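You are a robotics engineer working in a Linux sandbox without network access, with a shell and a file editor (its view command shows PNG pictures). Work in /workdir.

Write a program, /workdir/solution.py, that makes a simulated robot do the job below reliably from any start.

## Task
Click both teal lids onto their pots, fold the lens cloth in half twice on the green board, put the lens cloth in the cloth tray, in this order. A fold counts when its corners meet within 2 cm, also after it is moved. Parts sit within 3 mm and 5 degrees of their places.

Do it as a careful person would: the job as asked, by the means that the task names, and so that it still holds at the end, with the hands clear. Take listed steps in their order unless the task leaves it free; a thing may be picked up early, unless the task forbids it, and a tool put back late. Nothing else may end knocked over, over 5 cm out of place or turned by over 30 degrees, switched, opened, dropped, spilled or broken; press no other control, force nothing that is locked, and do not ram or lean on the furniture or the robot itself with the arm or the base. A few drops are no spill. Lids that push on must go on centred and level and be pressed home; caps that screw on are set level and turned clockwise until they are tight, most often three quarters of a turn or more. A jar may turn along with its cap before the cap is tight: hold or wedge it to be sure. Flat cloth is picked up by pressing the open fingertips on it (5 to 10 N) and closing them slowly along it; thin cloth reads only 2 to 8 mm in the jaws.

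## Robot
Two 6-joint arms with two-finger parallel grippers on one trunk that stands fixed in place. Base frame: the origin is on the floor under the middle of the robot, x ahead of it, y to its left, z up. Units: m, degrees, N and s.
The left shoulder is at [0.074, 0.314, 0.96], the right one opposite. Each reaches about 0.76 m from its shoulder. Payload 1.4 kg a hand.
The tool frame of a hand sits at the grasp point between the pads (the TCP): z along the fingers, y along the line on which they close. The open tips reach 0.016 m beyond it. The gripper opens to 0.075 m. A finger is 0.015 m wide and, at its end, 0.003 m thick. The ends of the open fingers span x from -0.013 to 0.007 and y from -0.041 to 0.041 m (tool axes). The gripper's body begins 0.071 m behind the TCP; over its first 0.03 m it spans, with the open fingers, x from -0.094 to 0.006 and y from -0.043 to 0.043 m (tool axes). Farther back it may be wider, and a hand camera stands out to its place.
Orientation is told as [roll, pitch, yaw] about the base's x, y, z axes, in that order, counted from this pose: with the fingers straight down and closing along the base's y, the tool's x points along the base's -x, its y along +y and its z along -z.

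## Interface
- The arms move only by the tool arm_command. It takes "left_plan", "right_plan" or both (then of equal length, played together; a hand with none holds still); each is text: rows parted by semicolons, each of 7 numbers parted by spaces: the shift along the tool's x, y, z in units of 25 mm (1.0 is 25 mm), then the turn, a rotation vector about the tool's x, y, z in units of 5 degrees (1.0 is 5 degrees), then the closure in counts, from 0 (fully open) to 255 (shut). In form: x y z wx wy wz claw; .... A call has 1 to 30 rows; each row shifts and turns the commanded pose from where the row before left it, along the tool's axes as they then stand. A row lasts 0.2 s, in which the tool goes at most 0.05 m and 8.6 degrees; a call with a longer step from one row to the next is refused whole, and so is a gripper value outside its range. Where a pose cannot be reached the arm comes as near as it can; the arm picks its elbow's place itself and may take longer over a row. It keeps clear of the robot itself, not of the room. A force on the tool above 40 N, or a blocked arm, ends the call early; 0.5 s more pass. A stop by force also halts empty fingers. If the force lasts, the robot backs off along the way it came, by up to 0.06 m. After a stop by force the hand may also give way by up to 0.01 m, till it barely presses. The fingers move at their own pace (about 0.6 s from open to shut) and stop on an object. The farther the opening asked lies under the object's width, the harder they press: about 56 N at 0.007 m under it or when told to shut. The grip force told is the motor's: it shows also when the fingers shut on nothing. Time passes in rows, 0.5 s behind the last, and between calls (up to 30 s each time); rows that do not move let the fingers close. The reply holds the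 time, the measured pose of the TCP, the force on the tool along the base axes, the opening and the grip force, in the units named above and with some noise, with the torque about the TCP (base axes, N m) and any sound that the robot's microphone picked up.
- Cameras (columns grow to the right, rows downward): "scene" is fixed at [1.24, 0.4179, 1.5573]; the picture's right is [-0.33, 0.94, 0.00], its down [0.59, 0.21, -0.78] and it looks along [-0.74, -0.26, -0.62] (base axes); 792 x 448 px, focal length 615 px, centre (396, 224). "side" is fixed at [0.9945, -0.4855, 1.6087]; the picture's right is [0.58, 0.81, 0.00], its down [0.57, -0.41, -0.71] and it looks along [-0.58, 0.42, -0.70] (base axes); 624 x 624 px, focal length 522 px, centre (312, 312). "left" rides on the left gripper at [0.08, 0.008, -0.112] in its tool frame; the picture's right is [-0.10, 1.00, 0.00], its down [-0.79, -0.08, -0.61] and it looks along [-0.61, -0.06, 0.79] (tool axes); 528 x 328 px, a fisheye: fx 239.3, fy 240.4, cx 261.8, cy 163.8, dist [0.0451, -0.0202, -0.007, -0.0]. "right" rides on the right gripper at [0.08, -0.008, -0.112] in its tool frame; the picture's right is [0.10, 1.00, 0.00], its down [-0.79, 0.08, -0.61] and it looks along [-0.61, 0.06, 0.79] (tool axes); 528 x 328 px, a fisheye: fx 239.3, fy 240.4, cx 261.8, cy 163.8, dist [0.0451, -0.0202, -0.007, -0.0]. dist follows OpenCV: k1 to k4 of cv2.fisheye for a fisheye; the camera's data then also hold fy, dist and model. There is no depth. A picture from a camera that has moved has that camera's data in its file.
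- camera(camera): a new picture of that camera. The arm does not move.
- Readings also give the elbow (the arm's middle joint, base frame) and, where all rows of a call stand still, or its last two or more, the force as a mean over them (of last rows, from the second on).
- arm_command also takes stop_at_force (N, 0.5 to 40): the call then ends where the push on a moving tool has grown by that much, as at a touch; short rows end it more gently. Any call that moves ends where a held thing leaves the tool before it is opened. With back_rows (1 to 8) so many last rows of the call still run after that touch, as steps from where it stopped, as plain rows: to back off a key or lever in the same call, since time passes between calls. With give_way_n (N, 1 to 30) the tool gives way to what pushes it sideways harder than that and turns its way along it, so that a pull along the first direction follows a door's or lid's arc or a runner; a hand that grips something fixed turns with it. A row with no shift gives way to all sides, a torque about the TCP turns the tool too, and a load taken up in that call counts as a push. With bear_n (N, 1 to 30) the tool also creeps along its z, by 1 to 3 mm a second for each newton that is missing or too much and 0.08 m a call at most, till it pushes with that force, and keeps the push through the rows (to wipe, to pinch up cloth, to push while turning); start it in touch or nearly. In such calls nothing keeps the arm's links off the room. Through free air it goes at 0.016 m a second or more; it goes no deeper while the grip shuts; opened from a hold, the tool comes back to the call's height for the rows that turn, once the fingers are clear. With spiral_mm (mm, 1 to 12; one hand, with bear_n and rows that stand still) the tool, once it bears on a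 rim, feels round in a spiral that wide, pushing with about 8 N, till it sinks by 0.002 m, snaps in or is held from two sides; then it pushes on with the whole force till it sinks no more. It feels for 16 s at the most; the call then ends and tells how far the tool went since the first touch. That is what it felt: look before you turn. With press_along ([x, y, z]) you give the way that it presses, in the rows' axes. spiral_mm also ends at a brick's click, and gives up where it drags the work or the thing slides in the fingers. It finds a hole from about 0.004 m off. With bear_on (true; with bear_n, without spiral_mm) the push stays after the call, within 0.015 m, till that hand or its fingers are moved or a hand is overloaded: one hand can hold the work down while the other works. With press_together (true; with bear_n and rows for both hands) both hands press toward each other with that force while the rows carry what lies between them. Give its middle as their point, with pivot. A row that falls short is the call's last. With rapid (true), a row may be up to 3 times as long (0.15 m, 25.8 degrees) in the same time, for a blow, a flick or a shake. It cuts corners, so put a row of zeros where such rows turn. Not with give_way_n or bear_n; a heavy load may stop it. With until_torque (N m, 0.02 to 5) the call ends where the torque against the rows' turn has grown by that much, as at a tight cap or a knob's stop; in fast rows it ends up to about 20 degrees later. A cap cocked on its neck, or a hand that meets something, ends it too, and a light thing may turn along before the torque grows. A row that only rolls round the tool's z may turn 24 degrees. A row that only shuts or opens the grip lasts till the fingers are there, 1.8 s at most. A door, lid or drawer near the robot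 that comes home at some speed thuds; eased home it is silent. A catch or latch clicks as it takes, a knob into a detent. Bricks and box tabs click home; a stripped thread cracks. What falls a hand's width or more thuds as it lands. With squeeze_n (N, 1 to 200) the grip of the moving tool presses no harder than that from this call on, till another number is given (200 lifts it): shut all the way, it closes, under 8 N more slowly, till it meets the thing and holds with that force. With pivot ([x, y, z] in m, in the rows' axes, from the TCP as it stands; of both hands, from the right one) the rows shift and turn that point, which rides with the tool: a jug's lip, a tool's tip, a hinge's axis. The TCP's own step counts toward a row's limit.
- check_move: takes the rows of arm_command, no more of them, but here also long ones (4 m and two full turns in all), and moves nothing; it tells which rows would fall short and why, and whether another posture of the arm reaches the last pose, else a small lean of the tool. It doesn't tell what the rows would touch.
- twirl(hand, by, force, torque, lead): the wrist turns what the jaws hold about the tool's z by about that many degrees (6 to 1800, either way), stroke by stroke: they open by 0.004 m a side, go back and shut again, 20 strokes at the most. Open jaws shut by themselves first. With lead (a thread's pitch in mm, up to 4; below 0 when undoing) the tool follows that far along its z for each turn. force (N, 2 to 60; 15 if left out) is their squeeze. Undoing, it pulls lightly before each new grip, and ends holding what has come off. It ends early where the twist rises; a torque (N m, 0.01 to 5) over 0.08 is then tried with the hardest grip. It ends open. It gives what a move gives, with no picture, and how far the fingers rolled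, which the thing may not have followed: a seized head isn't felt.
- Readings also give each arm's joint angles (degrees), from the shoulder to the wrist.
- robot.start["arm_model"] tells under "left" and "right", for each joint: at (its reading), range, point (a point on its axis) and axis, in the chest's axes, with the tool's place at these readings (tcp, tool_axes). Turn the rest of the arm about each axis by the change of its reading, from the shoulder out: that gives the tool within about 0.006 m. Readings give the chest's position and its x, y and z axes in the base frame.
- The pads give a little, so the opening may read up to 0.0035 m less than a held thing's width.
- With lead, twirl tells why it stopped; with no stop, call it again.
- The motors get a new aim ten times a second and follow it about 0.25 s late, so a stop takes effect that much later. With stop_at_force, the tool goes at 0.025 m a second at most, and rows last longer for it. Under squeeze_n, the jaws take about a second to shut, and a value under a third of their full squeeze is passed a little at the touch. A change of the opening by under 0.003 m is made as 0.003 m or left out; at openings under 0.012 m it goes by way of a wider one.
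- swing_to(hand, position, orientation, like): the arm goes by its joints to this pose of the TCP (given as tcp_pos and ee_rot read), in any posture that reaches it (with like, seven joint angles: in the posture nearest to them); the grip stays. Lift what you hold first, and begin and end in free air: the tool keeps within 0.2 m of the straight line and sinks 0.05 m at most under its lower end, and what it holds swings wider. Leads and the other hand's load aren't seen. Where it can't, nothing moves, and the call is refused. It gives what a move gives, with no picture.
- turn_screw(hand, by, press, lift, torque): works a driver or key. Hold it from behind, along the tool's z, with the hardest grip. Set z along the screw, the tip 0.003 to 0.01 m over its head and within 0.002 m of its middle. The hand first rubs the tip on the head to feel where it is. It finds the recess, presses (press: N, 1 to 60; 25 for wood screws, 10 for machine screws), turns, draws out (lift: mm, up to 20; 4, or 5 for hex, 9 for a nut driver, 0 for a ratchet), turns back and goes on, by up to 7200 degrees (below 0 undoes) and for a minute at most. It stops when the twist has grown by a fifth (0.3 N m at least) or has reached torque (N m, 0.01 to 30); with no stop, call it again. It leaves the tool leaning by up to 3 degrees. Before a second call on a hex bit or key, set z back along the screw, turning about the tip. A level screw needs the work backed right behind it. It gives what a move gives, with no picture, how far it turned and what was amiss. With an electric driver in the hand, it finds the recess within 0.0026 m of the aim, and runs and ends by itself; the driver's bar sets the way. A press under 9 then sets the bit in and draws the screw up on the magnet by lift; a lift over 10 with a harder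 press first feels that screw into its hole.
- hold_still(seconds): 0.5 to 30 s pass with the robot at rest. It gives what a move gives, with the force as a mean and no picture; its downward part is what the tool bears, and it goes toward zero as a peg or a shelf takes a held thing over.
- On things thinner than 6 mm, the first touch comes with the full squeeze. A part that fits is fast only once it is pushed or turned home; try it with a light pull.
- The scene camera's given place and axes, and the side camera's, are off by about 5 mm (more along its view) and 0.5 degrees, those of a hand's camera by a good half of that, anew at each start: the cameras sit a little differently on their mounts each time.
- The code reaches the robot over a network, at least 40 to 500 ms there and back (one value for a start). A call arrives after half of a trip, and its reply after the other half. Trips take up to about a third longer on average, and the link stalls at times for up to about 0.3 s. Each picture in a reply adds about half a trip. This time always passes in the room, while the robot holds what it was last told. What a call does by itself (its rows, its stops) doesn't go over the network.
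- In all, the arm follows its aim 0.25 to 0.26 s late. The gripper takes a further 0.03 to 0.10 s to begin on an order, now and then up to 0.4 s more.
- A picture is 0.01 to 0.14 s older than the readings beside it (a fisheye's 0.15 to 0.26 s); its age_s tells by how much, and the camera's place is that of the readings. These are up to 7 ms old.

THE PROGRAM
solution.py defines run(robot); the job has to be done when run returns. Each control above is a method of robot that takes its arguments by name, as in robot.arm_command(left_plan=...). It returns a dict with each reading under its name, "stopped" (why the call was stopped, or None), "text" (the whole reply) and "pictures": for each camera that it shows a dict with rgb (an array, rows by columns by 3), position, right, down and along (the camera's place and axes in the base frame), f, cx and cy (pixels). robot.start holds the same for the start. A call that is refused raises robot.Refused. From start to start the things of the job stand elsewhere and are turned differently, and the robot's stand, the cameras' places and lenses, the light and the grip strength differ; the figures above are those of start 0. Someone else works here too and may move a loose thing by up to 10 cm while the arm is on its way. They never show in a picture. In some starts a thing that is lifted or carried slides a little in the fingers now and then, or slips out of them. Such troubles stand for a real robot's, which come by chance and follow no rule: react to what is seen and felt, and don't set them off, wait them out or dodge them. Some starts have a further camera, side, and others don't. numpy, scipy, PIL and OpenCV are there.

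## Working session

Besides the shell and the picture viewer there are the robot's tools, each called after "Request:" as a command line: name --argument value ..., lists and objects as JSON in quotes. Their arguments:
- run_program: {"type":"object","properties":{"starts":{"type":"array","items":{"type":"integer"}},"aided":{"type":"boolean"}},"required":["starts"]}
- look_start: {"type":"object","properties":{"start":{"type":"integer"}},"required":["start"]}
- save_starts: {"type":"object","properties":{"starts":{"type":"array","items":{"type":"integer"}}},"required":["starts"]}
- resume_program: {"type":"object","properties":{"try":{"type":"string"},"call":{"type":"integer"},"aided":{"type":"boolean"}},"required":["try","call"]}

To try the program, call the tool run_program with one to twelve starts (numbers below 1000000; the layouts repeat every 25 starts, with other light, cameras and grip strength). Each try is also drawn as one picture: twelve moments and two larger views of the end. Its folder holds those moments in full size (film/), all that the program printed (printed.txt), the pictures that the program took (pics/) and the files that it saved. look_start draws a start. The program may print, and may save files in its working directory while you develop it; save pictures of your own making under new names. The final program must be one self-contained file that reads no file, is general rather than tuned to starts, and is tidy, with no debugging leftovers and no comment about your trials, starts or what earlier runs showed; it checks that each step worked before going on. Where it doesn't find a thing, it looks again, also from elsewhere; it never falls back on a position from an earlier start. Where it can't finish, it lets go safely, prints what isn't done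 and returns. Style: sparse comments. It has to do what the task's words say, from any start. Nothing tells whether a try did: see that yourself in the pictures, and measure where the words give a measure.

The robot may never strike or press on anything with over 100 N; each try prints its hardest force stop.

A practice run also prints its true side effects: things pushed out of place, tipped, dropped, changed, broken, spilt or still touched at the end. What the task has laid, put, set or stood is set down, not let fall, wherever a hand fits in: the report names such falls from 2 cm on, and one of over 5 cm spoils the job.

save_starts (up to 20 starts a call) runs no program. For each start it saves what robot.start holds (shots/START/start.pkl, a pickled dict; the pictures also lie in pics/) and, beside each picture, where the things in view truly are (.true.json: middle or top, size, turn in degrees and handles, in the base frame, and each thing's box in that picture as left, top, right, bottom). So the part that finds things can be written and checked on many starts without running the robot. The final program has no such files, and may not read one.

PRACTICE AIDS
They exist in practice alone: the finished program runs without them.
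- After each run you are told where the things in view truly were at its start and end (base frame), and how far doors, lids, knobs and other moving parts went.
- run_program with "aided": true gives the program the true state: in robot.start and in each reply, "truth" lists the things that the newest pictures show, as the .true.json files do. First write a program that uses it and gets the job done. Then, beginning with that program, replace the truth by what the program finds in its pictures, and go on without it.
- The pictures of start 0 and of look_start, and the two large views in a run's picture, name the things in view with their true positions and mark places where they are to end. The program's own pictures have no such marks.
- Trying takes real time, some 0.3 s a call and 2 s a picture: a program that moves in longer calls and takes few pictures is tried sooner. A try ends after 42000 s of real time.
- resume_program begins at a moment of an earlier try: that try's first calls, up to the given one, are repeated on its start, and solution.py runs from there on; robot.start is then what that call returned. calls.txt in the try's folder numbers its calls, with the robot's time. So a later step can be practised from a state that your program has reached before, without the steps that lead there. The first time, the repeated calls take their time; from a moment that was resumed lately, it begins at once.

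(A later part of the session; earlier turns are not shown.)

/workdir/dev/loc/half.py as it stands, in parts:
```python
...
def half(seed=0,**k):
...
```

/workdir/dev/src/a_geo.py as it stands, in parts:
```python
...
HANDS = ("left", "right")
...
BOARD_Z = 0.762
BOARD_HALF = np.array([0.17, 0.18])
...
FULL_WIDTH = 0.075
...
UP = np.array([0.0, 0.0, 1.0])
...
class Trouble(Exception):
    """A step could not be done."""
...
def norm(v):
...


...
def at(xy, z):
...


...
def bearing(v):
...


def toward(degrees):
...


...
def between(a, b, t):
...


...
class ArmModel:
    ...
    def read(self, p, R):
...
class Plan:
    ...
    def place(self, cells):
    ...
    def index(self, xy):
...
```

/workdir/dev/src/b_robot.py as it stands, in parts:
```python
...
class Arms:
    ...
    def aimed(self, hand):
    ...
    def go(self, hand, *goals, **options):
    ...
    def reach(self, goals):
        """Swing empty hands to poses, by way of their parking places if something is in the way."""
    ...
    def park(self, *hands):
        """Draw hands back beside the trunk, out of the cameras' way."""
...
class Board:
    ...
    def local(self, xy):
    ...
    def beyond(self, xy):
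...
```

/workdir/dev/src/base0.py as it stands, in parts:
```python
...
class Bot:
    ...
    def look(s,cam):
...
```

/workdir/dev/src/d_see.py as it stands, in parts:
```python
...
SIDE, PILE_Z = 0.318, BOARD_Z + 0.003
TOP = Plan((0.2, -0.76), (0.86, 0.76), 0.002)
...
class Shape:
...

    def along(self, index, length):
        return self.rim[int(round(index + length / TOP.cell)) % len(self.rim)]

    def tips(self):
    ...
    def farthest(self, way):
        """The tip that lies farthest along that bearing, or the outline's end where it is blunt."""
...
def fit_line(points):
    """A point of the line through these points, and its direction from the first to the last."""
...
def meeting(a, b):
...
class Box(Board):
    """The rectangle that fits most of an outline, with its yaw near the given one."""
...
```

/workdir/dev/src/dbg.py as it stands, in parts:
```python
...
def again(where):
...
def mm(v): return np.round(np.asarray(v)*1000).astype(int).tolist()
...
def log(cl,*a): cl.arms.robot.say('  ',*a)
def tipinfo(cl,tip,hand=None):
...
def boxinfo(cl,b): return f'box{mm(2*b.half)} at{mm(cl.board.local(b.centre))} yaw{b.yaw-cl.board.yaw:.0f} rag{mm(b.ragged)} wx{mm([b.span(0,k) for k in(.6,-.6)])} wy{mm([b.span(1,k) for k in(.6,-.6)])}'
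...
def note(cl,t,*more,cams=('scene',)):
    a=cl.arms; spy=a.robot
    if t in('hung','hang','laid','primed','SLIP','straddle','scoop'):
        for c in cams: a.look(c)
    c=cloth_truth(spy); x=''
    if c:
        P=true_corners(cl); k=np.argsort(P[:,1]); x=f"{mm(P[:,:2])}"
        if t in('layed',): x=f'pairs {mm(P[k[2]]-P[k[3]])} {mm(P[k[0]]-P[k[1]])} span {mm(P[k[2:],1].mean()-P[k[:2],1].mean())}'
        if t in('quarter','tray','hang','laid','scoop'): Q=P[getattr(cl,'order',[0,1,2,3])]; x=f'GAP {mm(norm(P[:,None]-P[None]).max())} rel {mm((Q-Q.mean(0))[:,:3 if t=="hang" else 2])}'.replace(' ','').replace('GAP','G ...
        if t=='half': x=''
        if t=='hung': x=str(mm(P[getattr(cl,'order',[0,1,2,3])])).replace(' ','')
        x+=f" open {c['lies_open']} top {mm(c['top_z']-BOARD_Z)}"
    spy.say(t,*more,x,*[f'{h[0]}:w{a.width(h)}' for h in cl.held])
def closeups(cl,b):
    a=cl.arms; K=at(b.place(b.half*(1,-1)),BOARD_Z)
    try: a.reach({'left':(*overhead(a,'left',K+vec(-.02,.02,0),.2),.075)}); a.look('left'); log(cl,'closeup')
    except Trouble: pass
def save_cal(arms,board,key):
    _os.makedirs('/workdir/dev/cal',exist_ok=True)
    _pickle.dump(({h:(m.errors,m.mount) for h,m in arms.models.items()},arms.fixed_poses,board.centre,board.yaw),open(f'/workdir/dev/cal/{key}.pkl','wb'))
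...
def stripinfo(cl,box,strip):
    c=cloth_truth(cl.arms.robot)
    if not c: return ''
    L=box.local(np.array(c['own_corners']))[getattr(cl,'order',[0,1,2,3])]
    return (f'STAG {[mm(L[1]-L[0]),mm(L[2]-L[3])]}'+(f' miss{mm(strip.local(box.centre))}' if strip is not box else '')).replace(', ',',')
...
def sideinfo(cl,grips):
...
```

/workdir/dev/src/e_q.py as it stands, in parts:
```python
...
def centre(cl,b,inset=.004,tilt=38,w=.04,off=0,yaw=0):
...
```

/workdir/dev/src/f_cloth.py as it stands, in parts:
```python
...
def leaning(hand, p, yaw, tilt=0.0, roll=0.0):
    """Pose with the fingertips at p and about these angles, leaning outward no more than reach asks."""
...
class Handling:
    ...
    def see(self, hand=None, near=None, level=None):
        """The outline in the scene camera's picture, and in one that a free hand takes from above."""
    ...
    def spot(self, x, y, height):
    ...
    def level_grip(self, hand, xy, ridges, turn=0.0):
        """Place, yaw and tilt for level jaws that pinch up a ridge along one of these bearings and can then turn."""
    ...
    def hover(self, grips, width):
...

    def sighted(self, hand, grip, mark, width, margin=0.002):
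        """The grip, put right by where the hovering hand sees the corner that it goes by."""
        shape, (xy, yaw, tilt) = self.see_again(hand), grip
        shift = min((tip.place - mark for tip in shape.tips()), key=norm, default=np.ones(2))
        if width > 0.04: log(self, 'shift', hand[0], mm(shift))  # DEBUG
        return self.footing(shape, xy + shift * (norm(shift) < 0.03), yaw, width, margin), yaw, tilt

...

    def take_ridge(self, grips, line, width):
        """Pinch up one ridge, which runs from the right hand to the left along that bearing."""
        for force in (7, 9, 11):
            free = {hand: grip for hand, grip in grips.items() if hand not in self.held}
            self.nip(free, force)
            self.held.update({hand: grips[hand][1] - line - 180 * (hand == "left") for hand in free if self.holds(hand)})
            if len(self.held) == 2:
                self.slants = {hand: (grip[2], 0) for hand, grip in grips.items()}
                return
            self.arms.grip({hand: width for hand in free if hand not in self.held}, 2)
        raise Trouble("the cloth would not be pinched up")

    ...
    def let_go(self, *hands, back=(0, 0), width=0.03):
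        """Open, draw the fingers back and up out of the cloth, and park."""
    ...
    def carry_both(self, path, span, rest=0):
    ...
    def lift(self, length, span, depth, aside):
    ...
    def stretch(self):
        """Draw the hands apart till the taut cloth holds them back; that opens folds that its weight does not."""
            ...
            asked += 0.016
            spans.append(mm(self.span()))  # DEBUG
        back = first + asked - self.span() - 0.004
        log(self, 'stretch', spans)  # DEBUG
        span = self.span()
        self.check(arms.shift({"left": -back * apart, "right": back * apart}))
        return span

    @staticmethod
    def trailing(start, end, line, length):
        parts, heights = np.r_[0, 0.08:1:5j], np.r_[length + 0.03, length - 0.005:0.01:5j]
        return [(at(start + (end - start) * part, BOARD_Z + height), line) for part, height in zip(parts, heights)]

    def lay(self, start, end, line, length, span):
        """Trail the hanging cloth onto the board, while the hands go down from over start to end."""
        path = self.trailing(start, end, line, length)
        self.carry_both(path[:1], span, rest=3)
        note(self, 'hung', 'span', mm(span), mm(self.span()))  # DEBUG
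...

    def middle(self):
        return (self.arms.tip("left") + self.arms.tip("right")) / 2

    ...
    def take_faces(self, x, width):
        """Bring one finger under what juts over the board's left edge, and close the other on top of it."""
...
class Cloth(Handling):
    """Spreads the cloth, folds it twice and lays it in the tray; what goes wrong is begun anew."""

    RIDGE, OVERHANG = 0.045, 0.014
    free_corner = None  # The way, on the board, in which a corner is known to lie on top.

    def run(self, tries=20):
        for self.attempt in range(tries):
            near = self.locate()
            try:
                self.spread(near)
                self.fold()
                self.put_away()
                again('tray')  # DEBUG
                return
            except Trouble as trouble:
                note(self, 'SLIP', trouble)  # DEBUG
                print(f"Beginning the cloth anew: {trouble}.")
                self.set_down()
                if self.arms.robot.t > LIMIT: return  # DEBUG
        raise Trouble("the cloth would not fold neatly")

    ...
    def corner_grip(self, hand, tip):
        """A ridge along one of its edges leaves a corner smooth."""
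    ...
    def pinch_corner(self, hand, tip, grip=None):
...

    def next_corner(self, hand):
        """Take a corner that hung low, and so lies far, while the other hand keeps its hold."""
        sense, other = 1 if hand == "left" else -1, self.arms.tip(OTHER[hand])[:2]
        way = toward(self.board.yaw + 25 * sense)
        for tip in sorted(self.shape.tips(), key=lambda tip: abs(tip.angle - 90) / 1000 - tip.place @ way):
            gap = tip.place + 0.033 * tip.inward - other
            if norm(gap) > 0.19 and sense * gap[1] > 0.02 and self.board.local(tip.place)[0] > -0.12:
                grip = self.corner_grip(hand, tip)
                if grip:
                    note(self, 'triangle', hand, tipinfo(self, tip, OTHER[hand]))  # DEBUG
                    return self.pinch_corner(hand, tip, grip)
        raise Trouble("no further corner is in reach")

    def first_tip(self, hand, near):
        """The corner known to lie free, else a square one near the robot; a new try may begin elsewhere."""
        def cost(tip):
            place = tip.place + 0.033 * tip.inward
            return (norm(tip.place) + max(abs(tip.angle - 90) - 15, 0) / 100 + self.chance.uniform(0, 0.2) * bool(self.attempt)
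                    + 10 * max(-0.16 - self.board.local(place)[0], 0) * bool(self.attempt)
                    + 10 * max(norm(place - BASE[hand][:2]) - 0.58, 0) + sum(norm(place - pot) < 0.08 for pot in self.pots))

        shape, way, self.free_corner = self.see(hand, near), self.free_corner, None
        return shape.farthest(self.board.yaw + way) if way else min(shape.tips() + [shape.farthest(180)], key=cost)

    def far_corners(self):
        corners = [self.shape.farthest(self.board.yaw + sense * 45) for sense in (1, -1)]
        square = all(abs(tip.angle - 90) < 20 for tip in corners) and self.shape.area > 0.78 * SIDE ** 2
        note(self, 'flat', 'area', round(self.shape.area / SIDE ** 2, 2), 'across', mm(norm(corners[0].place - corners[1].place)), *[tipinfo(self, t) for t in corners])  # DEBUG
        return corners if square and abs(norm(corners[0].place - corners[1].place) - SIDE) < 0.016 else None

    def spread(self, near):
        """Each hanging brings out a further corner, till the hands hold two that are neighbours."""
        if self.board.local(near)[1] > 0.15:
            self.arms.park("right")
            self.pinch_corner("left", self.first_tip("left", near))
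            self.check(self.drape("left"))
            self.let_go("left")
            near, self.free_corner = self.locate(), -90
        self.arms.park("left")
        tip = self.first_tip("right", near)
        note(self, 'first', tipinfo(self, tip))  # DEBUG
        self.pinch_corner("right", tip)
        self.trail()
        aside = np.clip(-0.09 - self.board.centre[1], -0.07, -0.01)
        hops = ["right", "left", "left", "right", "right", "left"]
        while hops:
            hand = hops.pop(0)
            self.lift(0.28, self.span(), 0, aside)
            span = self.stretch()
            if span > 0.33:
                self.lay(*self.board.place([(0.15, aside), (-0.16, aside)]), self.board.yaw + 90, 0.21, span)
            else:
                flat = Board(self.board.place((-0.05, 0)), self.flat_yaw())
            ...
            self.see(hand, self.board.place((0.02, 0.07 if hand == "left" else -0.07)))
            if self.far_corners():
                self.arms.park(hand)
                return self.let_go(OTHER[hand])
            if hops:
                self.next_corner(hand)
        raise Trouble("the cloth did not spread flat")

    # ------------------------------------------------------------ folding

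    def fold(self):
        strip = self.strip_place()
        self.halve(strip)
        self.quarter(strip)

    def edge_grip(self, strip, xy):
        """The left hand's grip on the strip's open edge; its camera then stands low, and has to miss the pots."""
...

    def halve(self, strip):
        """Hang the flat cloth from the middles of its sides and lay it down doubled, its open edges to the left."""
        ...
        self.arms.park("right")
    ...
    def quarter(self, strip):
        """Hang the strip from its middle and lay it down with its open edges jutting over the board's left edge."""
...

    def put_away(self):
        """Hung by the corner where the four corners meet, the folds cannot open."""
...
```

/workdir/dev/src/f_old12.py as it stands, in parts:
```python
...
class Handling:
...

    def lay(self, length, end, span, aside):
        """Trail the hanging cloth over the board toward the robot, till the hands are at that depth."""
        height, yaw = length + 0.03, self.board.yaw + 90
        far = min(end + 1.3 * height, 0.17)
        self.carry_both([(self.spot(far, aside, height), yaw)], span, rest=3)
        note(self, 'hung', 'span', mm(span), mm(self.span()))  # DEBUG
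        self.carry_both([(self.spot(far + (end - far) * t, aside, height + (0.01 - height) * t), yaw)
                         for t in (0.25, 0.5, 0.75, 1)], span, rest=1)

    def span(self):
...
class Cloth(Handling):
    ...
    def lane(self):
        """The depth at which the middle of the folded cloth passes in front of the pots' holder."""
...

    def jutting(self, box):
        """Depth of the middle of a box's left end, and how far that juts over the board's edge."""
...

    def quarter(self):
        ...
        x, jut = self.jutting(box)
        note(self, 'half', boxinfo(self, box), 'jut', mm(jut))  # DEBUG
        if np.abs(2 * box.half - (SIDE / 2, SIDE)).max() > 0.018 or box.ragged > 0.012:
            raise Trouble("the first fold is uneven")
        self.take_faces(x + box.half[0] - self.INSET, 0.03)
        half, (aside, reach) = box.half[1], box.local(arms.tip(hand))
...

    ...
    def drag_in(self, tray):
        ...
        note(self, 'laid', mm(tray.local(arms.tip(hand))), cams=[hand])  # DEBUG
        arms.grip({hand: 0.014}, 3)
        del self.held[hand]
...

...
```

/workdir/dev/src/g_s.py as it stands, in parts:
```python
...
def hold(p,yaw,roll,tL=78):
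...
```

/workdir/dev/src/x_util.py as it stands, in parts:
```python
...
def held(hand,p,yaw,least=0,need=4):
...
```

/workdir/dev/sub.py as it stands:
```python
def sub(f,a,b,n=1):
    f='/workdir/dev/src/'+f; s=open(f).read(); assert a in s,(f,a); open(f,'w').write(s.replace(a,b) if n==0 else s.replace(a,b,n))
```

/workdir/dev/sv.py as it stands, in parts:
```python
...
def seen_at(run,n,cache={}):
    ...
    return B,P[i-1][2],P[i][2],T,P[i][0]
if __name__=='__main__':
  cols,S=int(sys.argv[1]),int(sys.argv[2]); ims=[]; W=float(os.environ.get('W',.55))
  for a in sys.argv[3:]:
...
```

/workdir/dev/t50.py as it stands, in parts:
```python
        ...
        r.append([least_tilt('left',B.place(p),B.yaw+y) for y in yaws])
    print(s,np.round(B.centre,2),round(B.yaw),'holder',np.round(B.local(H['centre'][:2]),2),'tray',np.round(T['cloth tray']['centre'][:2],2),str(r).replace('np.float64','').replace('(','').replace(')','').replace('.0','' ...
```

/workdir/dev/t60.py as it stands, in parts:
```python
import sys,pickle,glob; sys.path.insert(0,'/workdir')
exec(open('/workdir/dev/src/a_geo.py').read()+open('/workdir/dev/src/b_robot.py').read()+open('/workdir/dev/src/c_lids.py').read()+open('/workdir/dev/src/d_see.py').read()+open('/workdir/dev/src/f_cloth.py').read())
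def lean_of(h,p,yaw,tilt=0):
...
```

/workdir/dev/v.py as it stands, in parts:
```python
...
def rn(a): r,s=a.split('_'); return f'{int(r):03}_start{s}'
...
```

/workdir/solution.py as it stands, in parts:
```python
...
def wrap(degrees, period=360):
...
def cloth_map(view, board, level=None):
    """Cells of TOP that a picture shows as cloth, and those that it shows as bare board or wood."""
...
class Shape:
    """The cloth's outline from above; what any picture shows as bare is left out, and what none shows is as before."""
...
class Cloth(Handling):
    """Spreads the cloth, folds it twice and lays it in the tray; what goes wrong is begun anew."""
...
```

```bash
cd /workdir/dev; cat > /tmp/e4.py <<'E'
from sub import sub
s=open('/workdir/dev/src/f_cloth.py').read(); old=open('/workdir/dev/src/f_old12.py').read()
def cut(s,a,b,new): i=s.index(a); j=s.index(b,i) if b else len(s); return s[:i]+new+s[j:]
s=cut(s,'    @staticmethod\n    def trailing','    def middle(','''    def lay(self, length, end, span, aside):
        """Trail the hanging cloth over the board toward the robot, till the hands are at that depth."""
        far, yaw = min(end + 1.3 * (length + 0.03), 0.17), self.board.yaw + 90
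        self.carry_both([(self.spot(far, aside, length + 0.03), yaw)], span, rest=3)
        note(self, 'hung', 'span', mm(span), mm(self.span()))  # DEBUG
        self.carry_both([(self.spot(far + (end - far) * part, aside, height), yaw)
                         for part, height in np.linspace((0.08, length), (1, 0.01), 5)], span, rest=1)

''')
s=cut(s,'    def next_corner(','    def first_tip(','''    def next_corner(self):
        """Take a corner that hung low, and so lies far, with the right hand, while the left keeps its hold."""
        way = toward(self.board.yaw - 25)
        for tip in sorted(self.shape.tips(), key=lambda tip: abs(tip.angle - 90) / 1000 - tip.place @ way):
            gap = tip.place + 0.033 * tip.inward - self.arms.tip("left")[:2]
            if norm(gap) > 0.19 and gap[1] < -0.02 and self.board.local(tip.place)[0] > -0.12:
                grip = self.corner_grip("right", tip)
                if grip:
                    note(self, 'triangle', tipinfo(self, tip, 'left'))  # DEBUG
                    return self.pinch_corner("right", tip, grip)
        raise Trouble("no further corner is in reach")

''')
s=cut(s,'    def far_corners(','    def spread(','''    def sides(self):
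        """For each hand the far corner and the middle of the cloth's side, if the cloth lies open."""
        shape, sides = self.shape, {}
        note(self, 'flat', 'area', round(shape.area / SIDE ** 2, 2), *[tipinfo(self, shape.farthest(self.board.yaw + k)) for k in (45, -45)])  # DEBUG
        for hand, sense in zip(HANDS, (1, -1)):
            tip = shape.farthest(self.board.yaw + sense * 45)
            side, end = (fit_line(shape.along(tip.index, sense * np.linspace(*run, 30))) for run in ((0.03, 0.16), (-0.03, -0.09)))
            corner = meeting(side, end)
            if shape.area > 0.6 * SIDE ** 2: log(self, 'corner', mm(norm(corner - tip.place)), round(side[1] @ end[1], 2))  # DEBUG
            if shape.area < 0.64 * SIDE ** 2 or norm(corner - tip.place) > 0.018 or abs(side[1] @ end[1]) > 0.3:
                return None
            sides[hand] = tip.place, corner + side[1] * SIDE / 2
        log(self, 'across', mm(norm(np.subtract(*sides.values()))))  # DEBUG
        return sides if np.abs(norm(np.subtract(*sides.values())) - SIDE).max() < 0.024 else None

''')
s=cut(s,'        hops = ["right"',None,'''        for hop in range(4):
            self.lift(0.28, self.span(), 0, aside)
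            span = self.stretch()
            diagonal = span > 0.33
            self.lay(*((0.21, -0.16, span, aside) if diagonal else (0.29, -0.175, span, 0)))
            self.let_go("right")
            self.see("right", self.board.place((0.02, -0.07)))
            self.arms.park("right")
            sides = self.sides()
            if sides:
                self.let_go("left")
                return sides
            if hop == 3 or hop and not diagonal:
                self.free_corner = -45
                raise Trouble("the cloth did not spread flat")
            self.next_corner()

'''+old[old.index('    # ------------------------------------------------------------ folding'):])
s=cut(s,'    def halve(','    def jutting(','''    def halve(self, sides):
        """Hang the open cloth from the middles of its sides and lay it down doubled."""
        arms, board, width = self.arms, self.board, 0.043
        way = bearing(sides["left"][1] - sides["right"][1])
        grips = {hand: self.level_grip(hand, sides[hand][1] - sense * 0.023 * toward(way), [way], board.yaw + 90 - way)
                 for hand, sense in zip(HANDS, (1, -1))}
        self.free_corner = -45
        if not all(grips.values()):
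            raise Trouble("the cloth's sides are out of reach")
        self.hover(grips, width)
        grips = {hand: self.sighted(hand, grips[hand], sides[hand][0], width, trust=0.4) for hand in HANDS}
        log(self, 'sides', sideinfo(self, grips))  # DEBUG
        self.take_ridge(grips, way, width)
        depth = max(self.NEAREST_X - board.centre[0], self.lane() - SIDE / 4 + 0.015, -0.175)
        span, aside = self.span() + 0.006, BOARD_HALF[1] + self.OVERHANG - SIDE / 2
        # Laid a second time, the lower layer is rid of the curl that the spreading left in it.
        for count in range(4):
            self.lift(0.14, span, depth + 0.11, aside)
            span = span if count else self.stretch() + 0.002
            self.lay(0.14, depth, span, aside)
            box = Box(self.see(level=PILE_Z).rim, board.yaw)
            excess = board.local(box.centre)[1] + SIDE / 2 - BOARD_HALF[1] - self.OVERHANG
            note(self, 'layed', 'excess', mm(excess), boxinfo(self, box), stripinfo(self, box, box), reachinfo(self))  # DEBUG
            if count and abs(excess) < 0.004:
                break
            aside -= np.clip(excess, -0.015, 0.015)
        self.let_go(*HANDS, back=-0.04 * toward(board.yaw), width=0.018)

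''')
s=cut(s,'        arms.grip({hand: 0.014}, 3)','    def put_away(','''        arms.grip({hand: 0.02}, 3)
        del self.held[hand]
        p, R = arms.aimed(hand)
        out = p - 0.03 * R[:, 2], R
        clear = leaning(hand, out[0] + 0.1 * UP, tray.yaw)
        arms.go(hand, out, (*between(out, clear, 0.4), 0.05), (*clear, FULL_WIDTH), step=0.012)

''')
open('/workdir/dev/src/f_cloth.py','w').write(s)
sub('f_cloth.py','    RIDGE, OVERHANG = 0.045, 0.014\n','    NEAREST_X, OVERHANG, INSET = 0.335, 0.012, 0.05\n')
sub('f_cloth.py','''                self.spread(near)
                self.fold()
''','''                self.halve(self.spread(near))
                self.quarter()
                again('board')  # DEBUG
''')
sub('f_cloth.py','def sighted(self, hand, grip, mark, width, margin=0.002):','def sighted(self, hand, grip, mark, width, margin=0.002, trust=1.0):')
sub('f_cloth.py','xy + shift * (norm(shift) < 0.03)','xy + trust * shift * (norm(shift) < 0.03)')
sub('f_cloth.py','self.take_faces(x + box.half[0] - self.INSET, 0.03)','self.take_faces(x + box.half[0] - self.INSET, 0.045)')
sub('f_cloth.py',"note(self, 'half', boxinfo(self, box), 'jut', mm(jut))","note(self, 'half', boxinfo(self, box), 'jut', mm(jut), stripinfo(self, box, box)); closeups(self, box, HANDS)")
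sub('d_see.py','''    def along(self, index, length):
        return self.rim[int(round(index + length / TOP.cell)) % len(self.rim)]''','''    def along(self, index, lengths):
        return self.rim[np.round(index + lengths / TOP.cell).astype(int) % len(self.rim)]''')
s=open('/workdir/dev/src/dbg.py').read()
s=cut(s,'def closeups(','def save_cal(','''def closeups(cl,b,hands=('right',)):
    a=cl.arms
    if cl.board.beyond(b.centre)>0: return
    a.reach({h:(*leaning(h,at(b.place((b.half+(.03,-.03))*(1,k)),BOARD_Z+.045),b.yaw-100*k,25),.075) for h,k in zip(HANDS,(1,-1)) if h in hands})
    for h in hands: a.look(h)
    log(cl,'closeup'); a.park('right')
def reachinfo(cl):
    rim=cl.board.local(cl.shape.rim); out=[]
    for h in HANDS:
        t=cl.board.local(cl.arms.tip(h)); r=rim[(np.abs(rim[:,1]-t[1])<.015)&(rim[:,0]>t[0]+.08),0]; out.append(np.median(r)-t[0] if len(r) else 0)
    return 'D'+str(mm(out)).replace(' ','')
''')
s=s.replace("        if t in('layed',): x=f'pairs {mm(P[k[2]]-P[k[3]])} {mm(P[k[0]]-P[k[1]])} span {mm(P[k[2:],1].mean()-P[k[:2],1].mean())}'\n","").replace("if t=='half': x=''","if t in('half','layed'): x=''").replace('[:,:3 if t=="hang" else 2]','')
s=s.replace("L=box.local(np.array(c['own_corners']))[getattr(cl,'order',[0,1,2,3])]","P=np.array(c['own_corners']); L=np.c_[box.local(P),P[:,2]][getattr(cl,'order',[0,1,2,3])]")
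open('/workdir/dev/src/dbg.py','w').write(s)
E
PYTHONPATH=. python3 /tmp/e4.py; grep -n "again(" src/f_cloth.py; grep -h " laid off" ../runs/149*/notes.txt | sed 's/, /,/g; s/ t[0-9]* / /; s/ open.*//' 
```

```text
65:    def see_again(self, hand):
141:        shape, (xy, yaw, tilt) = self.see_again(hand), grip
311:                again('board')  # DEBUG
313:                again('tray')  # DEBUG
[253] laid off [0,0] reach 148 roll -25 GAP 59 rel[[3,-2],[-28,19],[11,-9],[15,-8]]
[614] laid off [1,0] reach 144 roll -25 GAP 43 rel[[8,5],[-24,-3],[7,-2],[10,0]]
[271] laid off [0,1] reach 146 roll -5 GAP 16 rel[[3,1],[3,4],[-5,-2],[0,-3]]
[753] laid off [-1,-1] reach 146 roll -2 GAP 122 rel[[-18,81],[-12,-11],[14,-35],[16,-35]]
[290] laid off [1,-1] reach 142 roll -25 GAP 22 rel[[0,7],[-2,5],[0,-5],[1,-8]]
[268] laid off [1,-1] reach 133 roll -20 GAP 42 rel[[-6,16],[-7,13],[4,-19],[9,-10]]
[524] laid off [1,0] reach 150 roll -10 GAP 128 rel[[8,-30],[5,-33],[15,-27],[-29,90]]
[797] laid off [4,0] reach 146 roll -10 GAP 39 rel[[-2,-6],[11,-1],[3,12],[-11,-5]]
[231] laid off [3,0] reach 141 roll -5 GAP 33 rel[[1,6],[-1,6],[-1,-8],[1,-4]]
[277] laid off [1,1] reach 141 roll -25 GAP 20 rel[[-4,8],[2,7],[0,-6],[2,-10]]
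[275] laid off [1,1] reach 145 roll -12 GAP 31 rel[[2,4],[-1,12],[-1,-7],[0,-8]]
[649] laid off [1,0] reach 146 roll -12 GAP 26 rel[[-3,-7],[1,7],[3,4],[-1,-4]]
```

```bash
cd /workdir/dev; ./x 'ld=Lids(arms,board); ld.run(); cl.pots=ld.pressed; arms.robot.say("lids",arms.robot.lids()); LIMIT=arms.robot.t+340; AGAIN.append("board"); guarded(cl.run)'; python3 -m pyflakes ../solution.py | head; cat > /tmp/t1.py <<'E'
exec(open('/workdir/dev/sv.py').read().split("if __name__=='__main__':\n  cols")[0])
note=lambda *a,**k:None; tipinfo=lambda *a:''; mm=lambda v:np.round(np.asarray(v)*1000).astype(int).tolist()
for a in "175_1:117,196,230 175_10:396,463,542,94 175_14:95 175_20:129,200 175_22:97,153,209 175_5:398,453,512,188 175_6:218,301,360 175_7:279 175_8:109,309".split():
    run,ns=a.split(':')
    for n in ns.split(','):
        B,s,v,T,n=seen_at(rn(run),int(n)); cl=Cloth(None,B); cl.shape=Shape([cloth_map(s,B),cloth_map(v,B)]); out=[]; log=lambda c,*a:out.append(a[1:])
        r=cl.sides(); print(run,n,bool(r),str(out).replace('np.float64','').replace(' ',''))
E
python3 /tmp/t1.py
```

```text
built
175_1 117 True [(5,(-0.02)),(11,(0.03)),([318,300],)]
175_1 196 True [(6,(-0.06)),(4,(0.01)),([310,298],)]
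175_1 230 False []
175_10 396 True [(15,(-0.04)),(7,(-0.08)),([309,321],)]
175_10 463 False [(2,(0.03)),(7,(0.01)),([263,248],)]
175_10 542 False [(33,(-0.48))]
175_10 94 True [(0,(-0.0)),(2,(-0.04)),([318,300],)]
175_14 95 False [(3,(-0.03)),(21,(-0.0))]
175_20 129 False [(2,(0.06)),(5,(0.0)),([297,249],)]
175_20 200 False [(2,(0.04)),(2,(-0.05)),([287,274],)]
175_22 97 False [(3,(0.01)),(2,(0.1)),([322,255],)]
175_22 153 False [(5,(0.05)),(21,(-0.2))]
175_22 209 False [(4,(-0.03)),(8,(-0.1)),([276,274],)]
175_5 398 True [(5,(-0.05)),(15,(-0.04)),([299,309],)]
175_5 453 False [(3,(0.04)),(10,(0.1)),([276,255],)]
175_5 512 False [(24,(-0.54))]
175_5 188 False [(3,(-0.1))]
175_6 218 False [(1,(0.01)),(5,(0.03)),([321,291],)]
175_6 301 False [(4,(0.07)),(19,(-0.2))]
175_6 360 False [(4,(-0.1)),(8,(0.21)),([270,273],)]
175_7 279 True [(2,(-0.05)),(11,(-0.08)),([326,326],)]
175_8 109 True [(6,(-0.04)),(8,(0.06)),([320,319],)]
175_8 309 False [(16,(-0.25)),(5,(0.05)),([267,282],)]
python3.13: No module named pyflakes
```

```bash
cd /workdir/dev; cat > /tmp/e5.py <<'E'
from sub import sub
f='f_cloth.py'
sub(f,'"""For each hand the far corner and the middle of the cloth\'s side, if the cloth lies open."""','"""For each hand the far corner, a place just within the side\'s middle and the way in, if the cloth lies open."""')
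sub(f,'norm(corner - tip.place) > 0.018','norm(corner - tip.place) > 0.024')
sub(f,'''            sides[hand] = tip.place, corner + side[1] * SIDE / 2
        log(self, 'across', mm(norm(np.subtract(*sides.values()))))  # DEBUG
        return sides if np.abs(norm(np.subtract(*sides.values())) - SIDE).max() < 0.024 else None
''','''            inward = bearing(side[1]) + sense * 90
            sides[hand] = tip.place, corner + side[1] * SIDE / 2 + 0.023 * toward(inward), inward
        far, middle = (norm(sides["left"][k] - sides["right"][k]) for k in (0, 1))
        log(self, 'across', mm((far, middle + 0.046)))  # DEBUG
        return sides if abs(far - SIDE) < 0.024 and middle > 0.2 else None
''')
sub(f,'''        way = bearing(sides["left"][1] - sides["right"][1])
        grips = {hand: self.level_grip(hand, sides[hand][1] - sense * 0.023 * toward(way), [way], board.yaw + 90 - way)
                 for hand, sense in zip(HANDS, (1, -1))}
''','''        grips = {hand: self.level_grip(hand, place, [inward], wrap(board.yaw + 90 - inward, 180))
                 for hand, (_, place, inward) in sides.items()}
''')
sub(f,'self.take_ridge(grips, way, width)','self.take_ridge(grips, {hand: sides[hand][2] for hand in HANDS}, width)')
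sub(f,'''    def take_ridge(self, grips, line, width):
        """Pinch up one ridge, which runs from the right hand to the left along that bearing."""''','''    def take_ridge(self, grips, pulls, width):
        """Pinch up one ridge, which runs from hand to hand."""''')
sub(f,'grips[hand][1] - line - 180 * (hand == "left")','grips[hand][1] - pulls[hand]')
E
PYTHONPATH=. python3 /tmp/e5.py; cat > und.py <<'E'
import ast,builtins,sys
t=ast.parse(open('/workdir/solution.py').read()); D=set(dir(builtins)); U=set(); A=set(); F=[]
for n in ast.walk(t):
    if isinstance(n,(ast.FunctionDef,ast.ClassDef)): D.add(n.name); F.append(n.name)
    elif isinstance(n,ast.arg): D.add(n.arg)
    elif isinstance(n,ast.alias): D.add((n.asname or n.name).split('.')[0])
    elif isinstance(n,ast.ExceptHandler): D.add(n.name)
    elif isinstance(n,ast.Name): (U if isinstance(n.ctx,ast.Load) else D).add(n.id)
    elif isinstance(n,ast.Attribute): A.add(n.attr)
print('undefined',U-D,'unused',[f for f in F if f not in U|A and not f.startswith('__')])
E
./x 'ld=Lids(arms,board); ld.run(); cl.pots=ld.pressed; arms.robot.say("lids",arms.robot.lids()); LIMIT=arms.robot.t+340; AGAIN.append("board"); guarded(cl.run)'; python3 und.py
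```

```text
built
undefined set() unused ['corners_now', 'reheld', 'toe']
```

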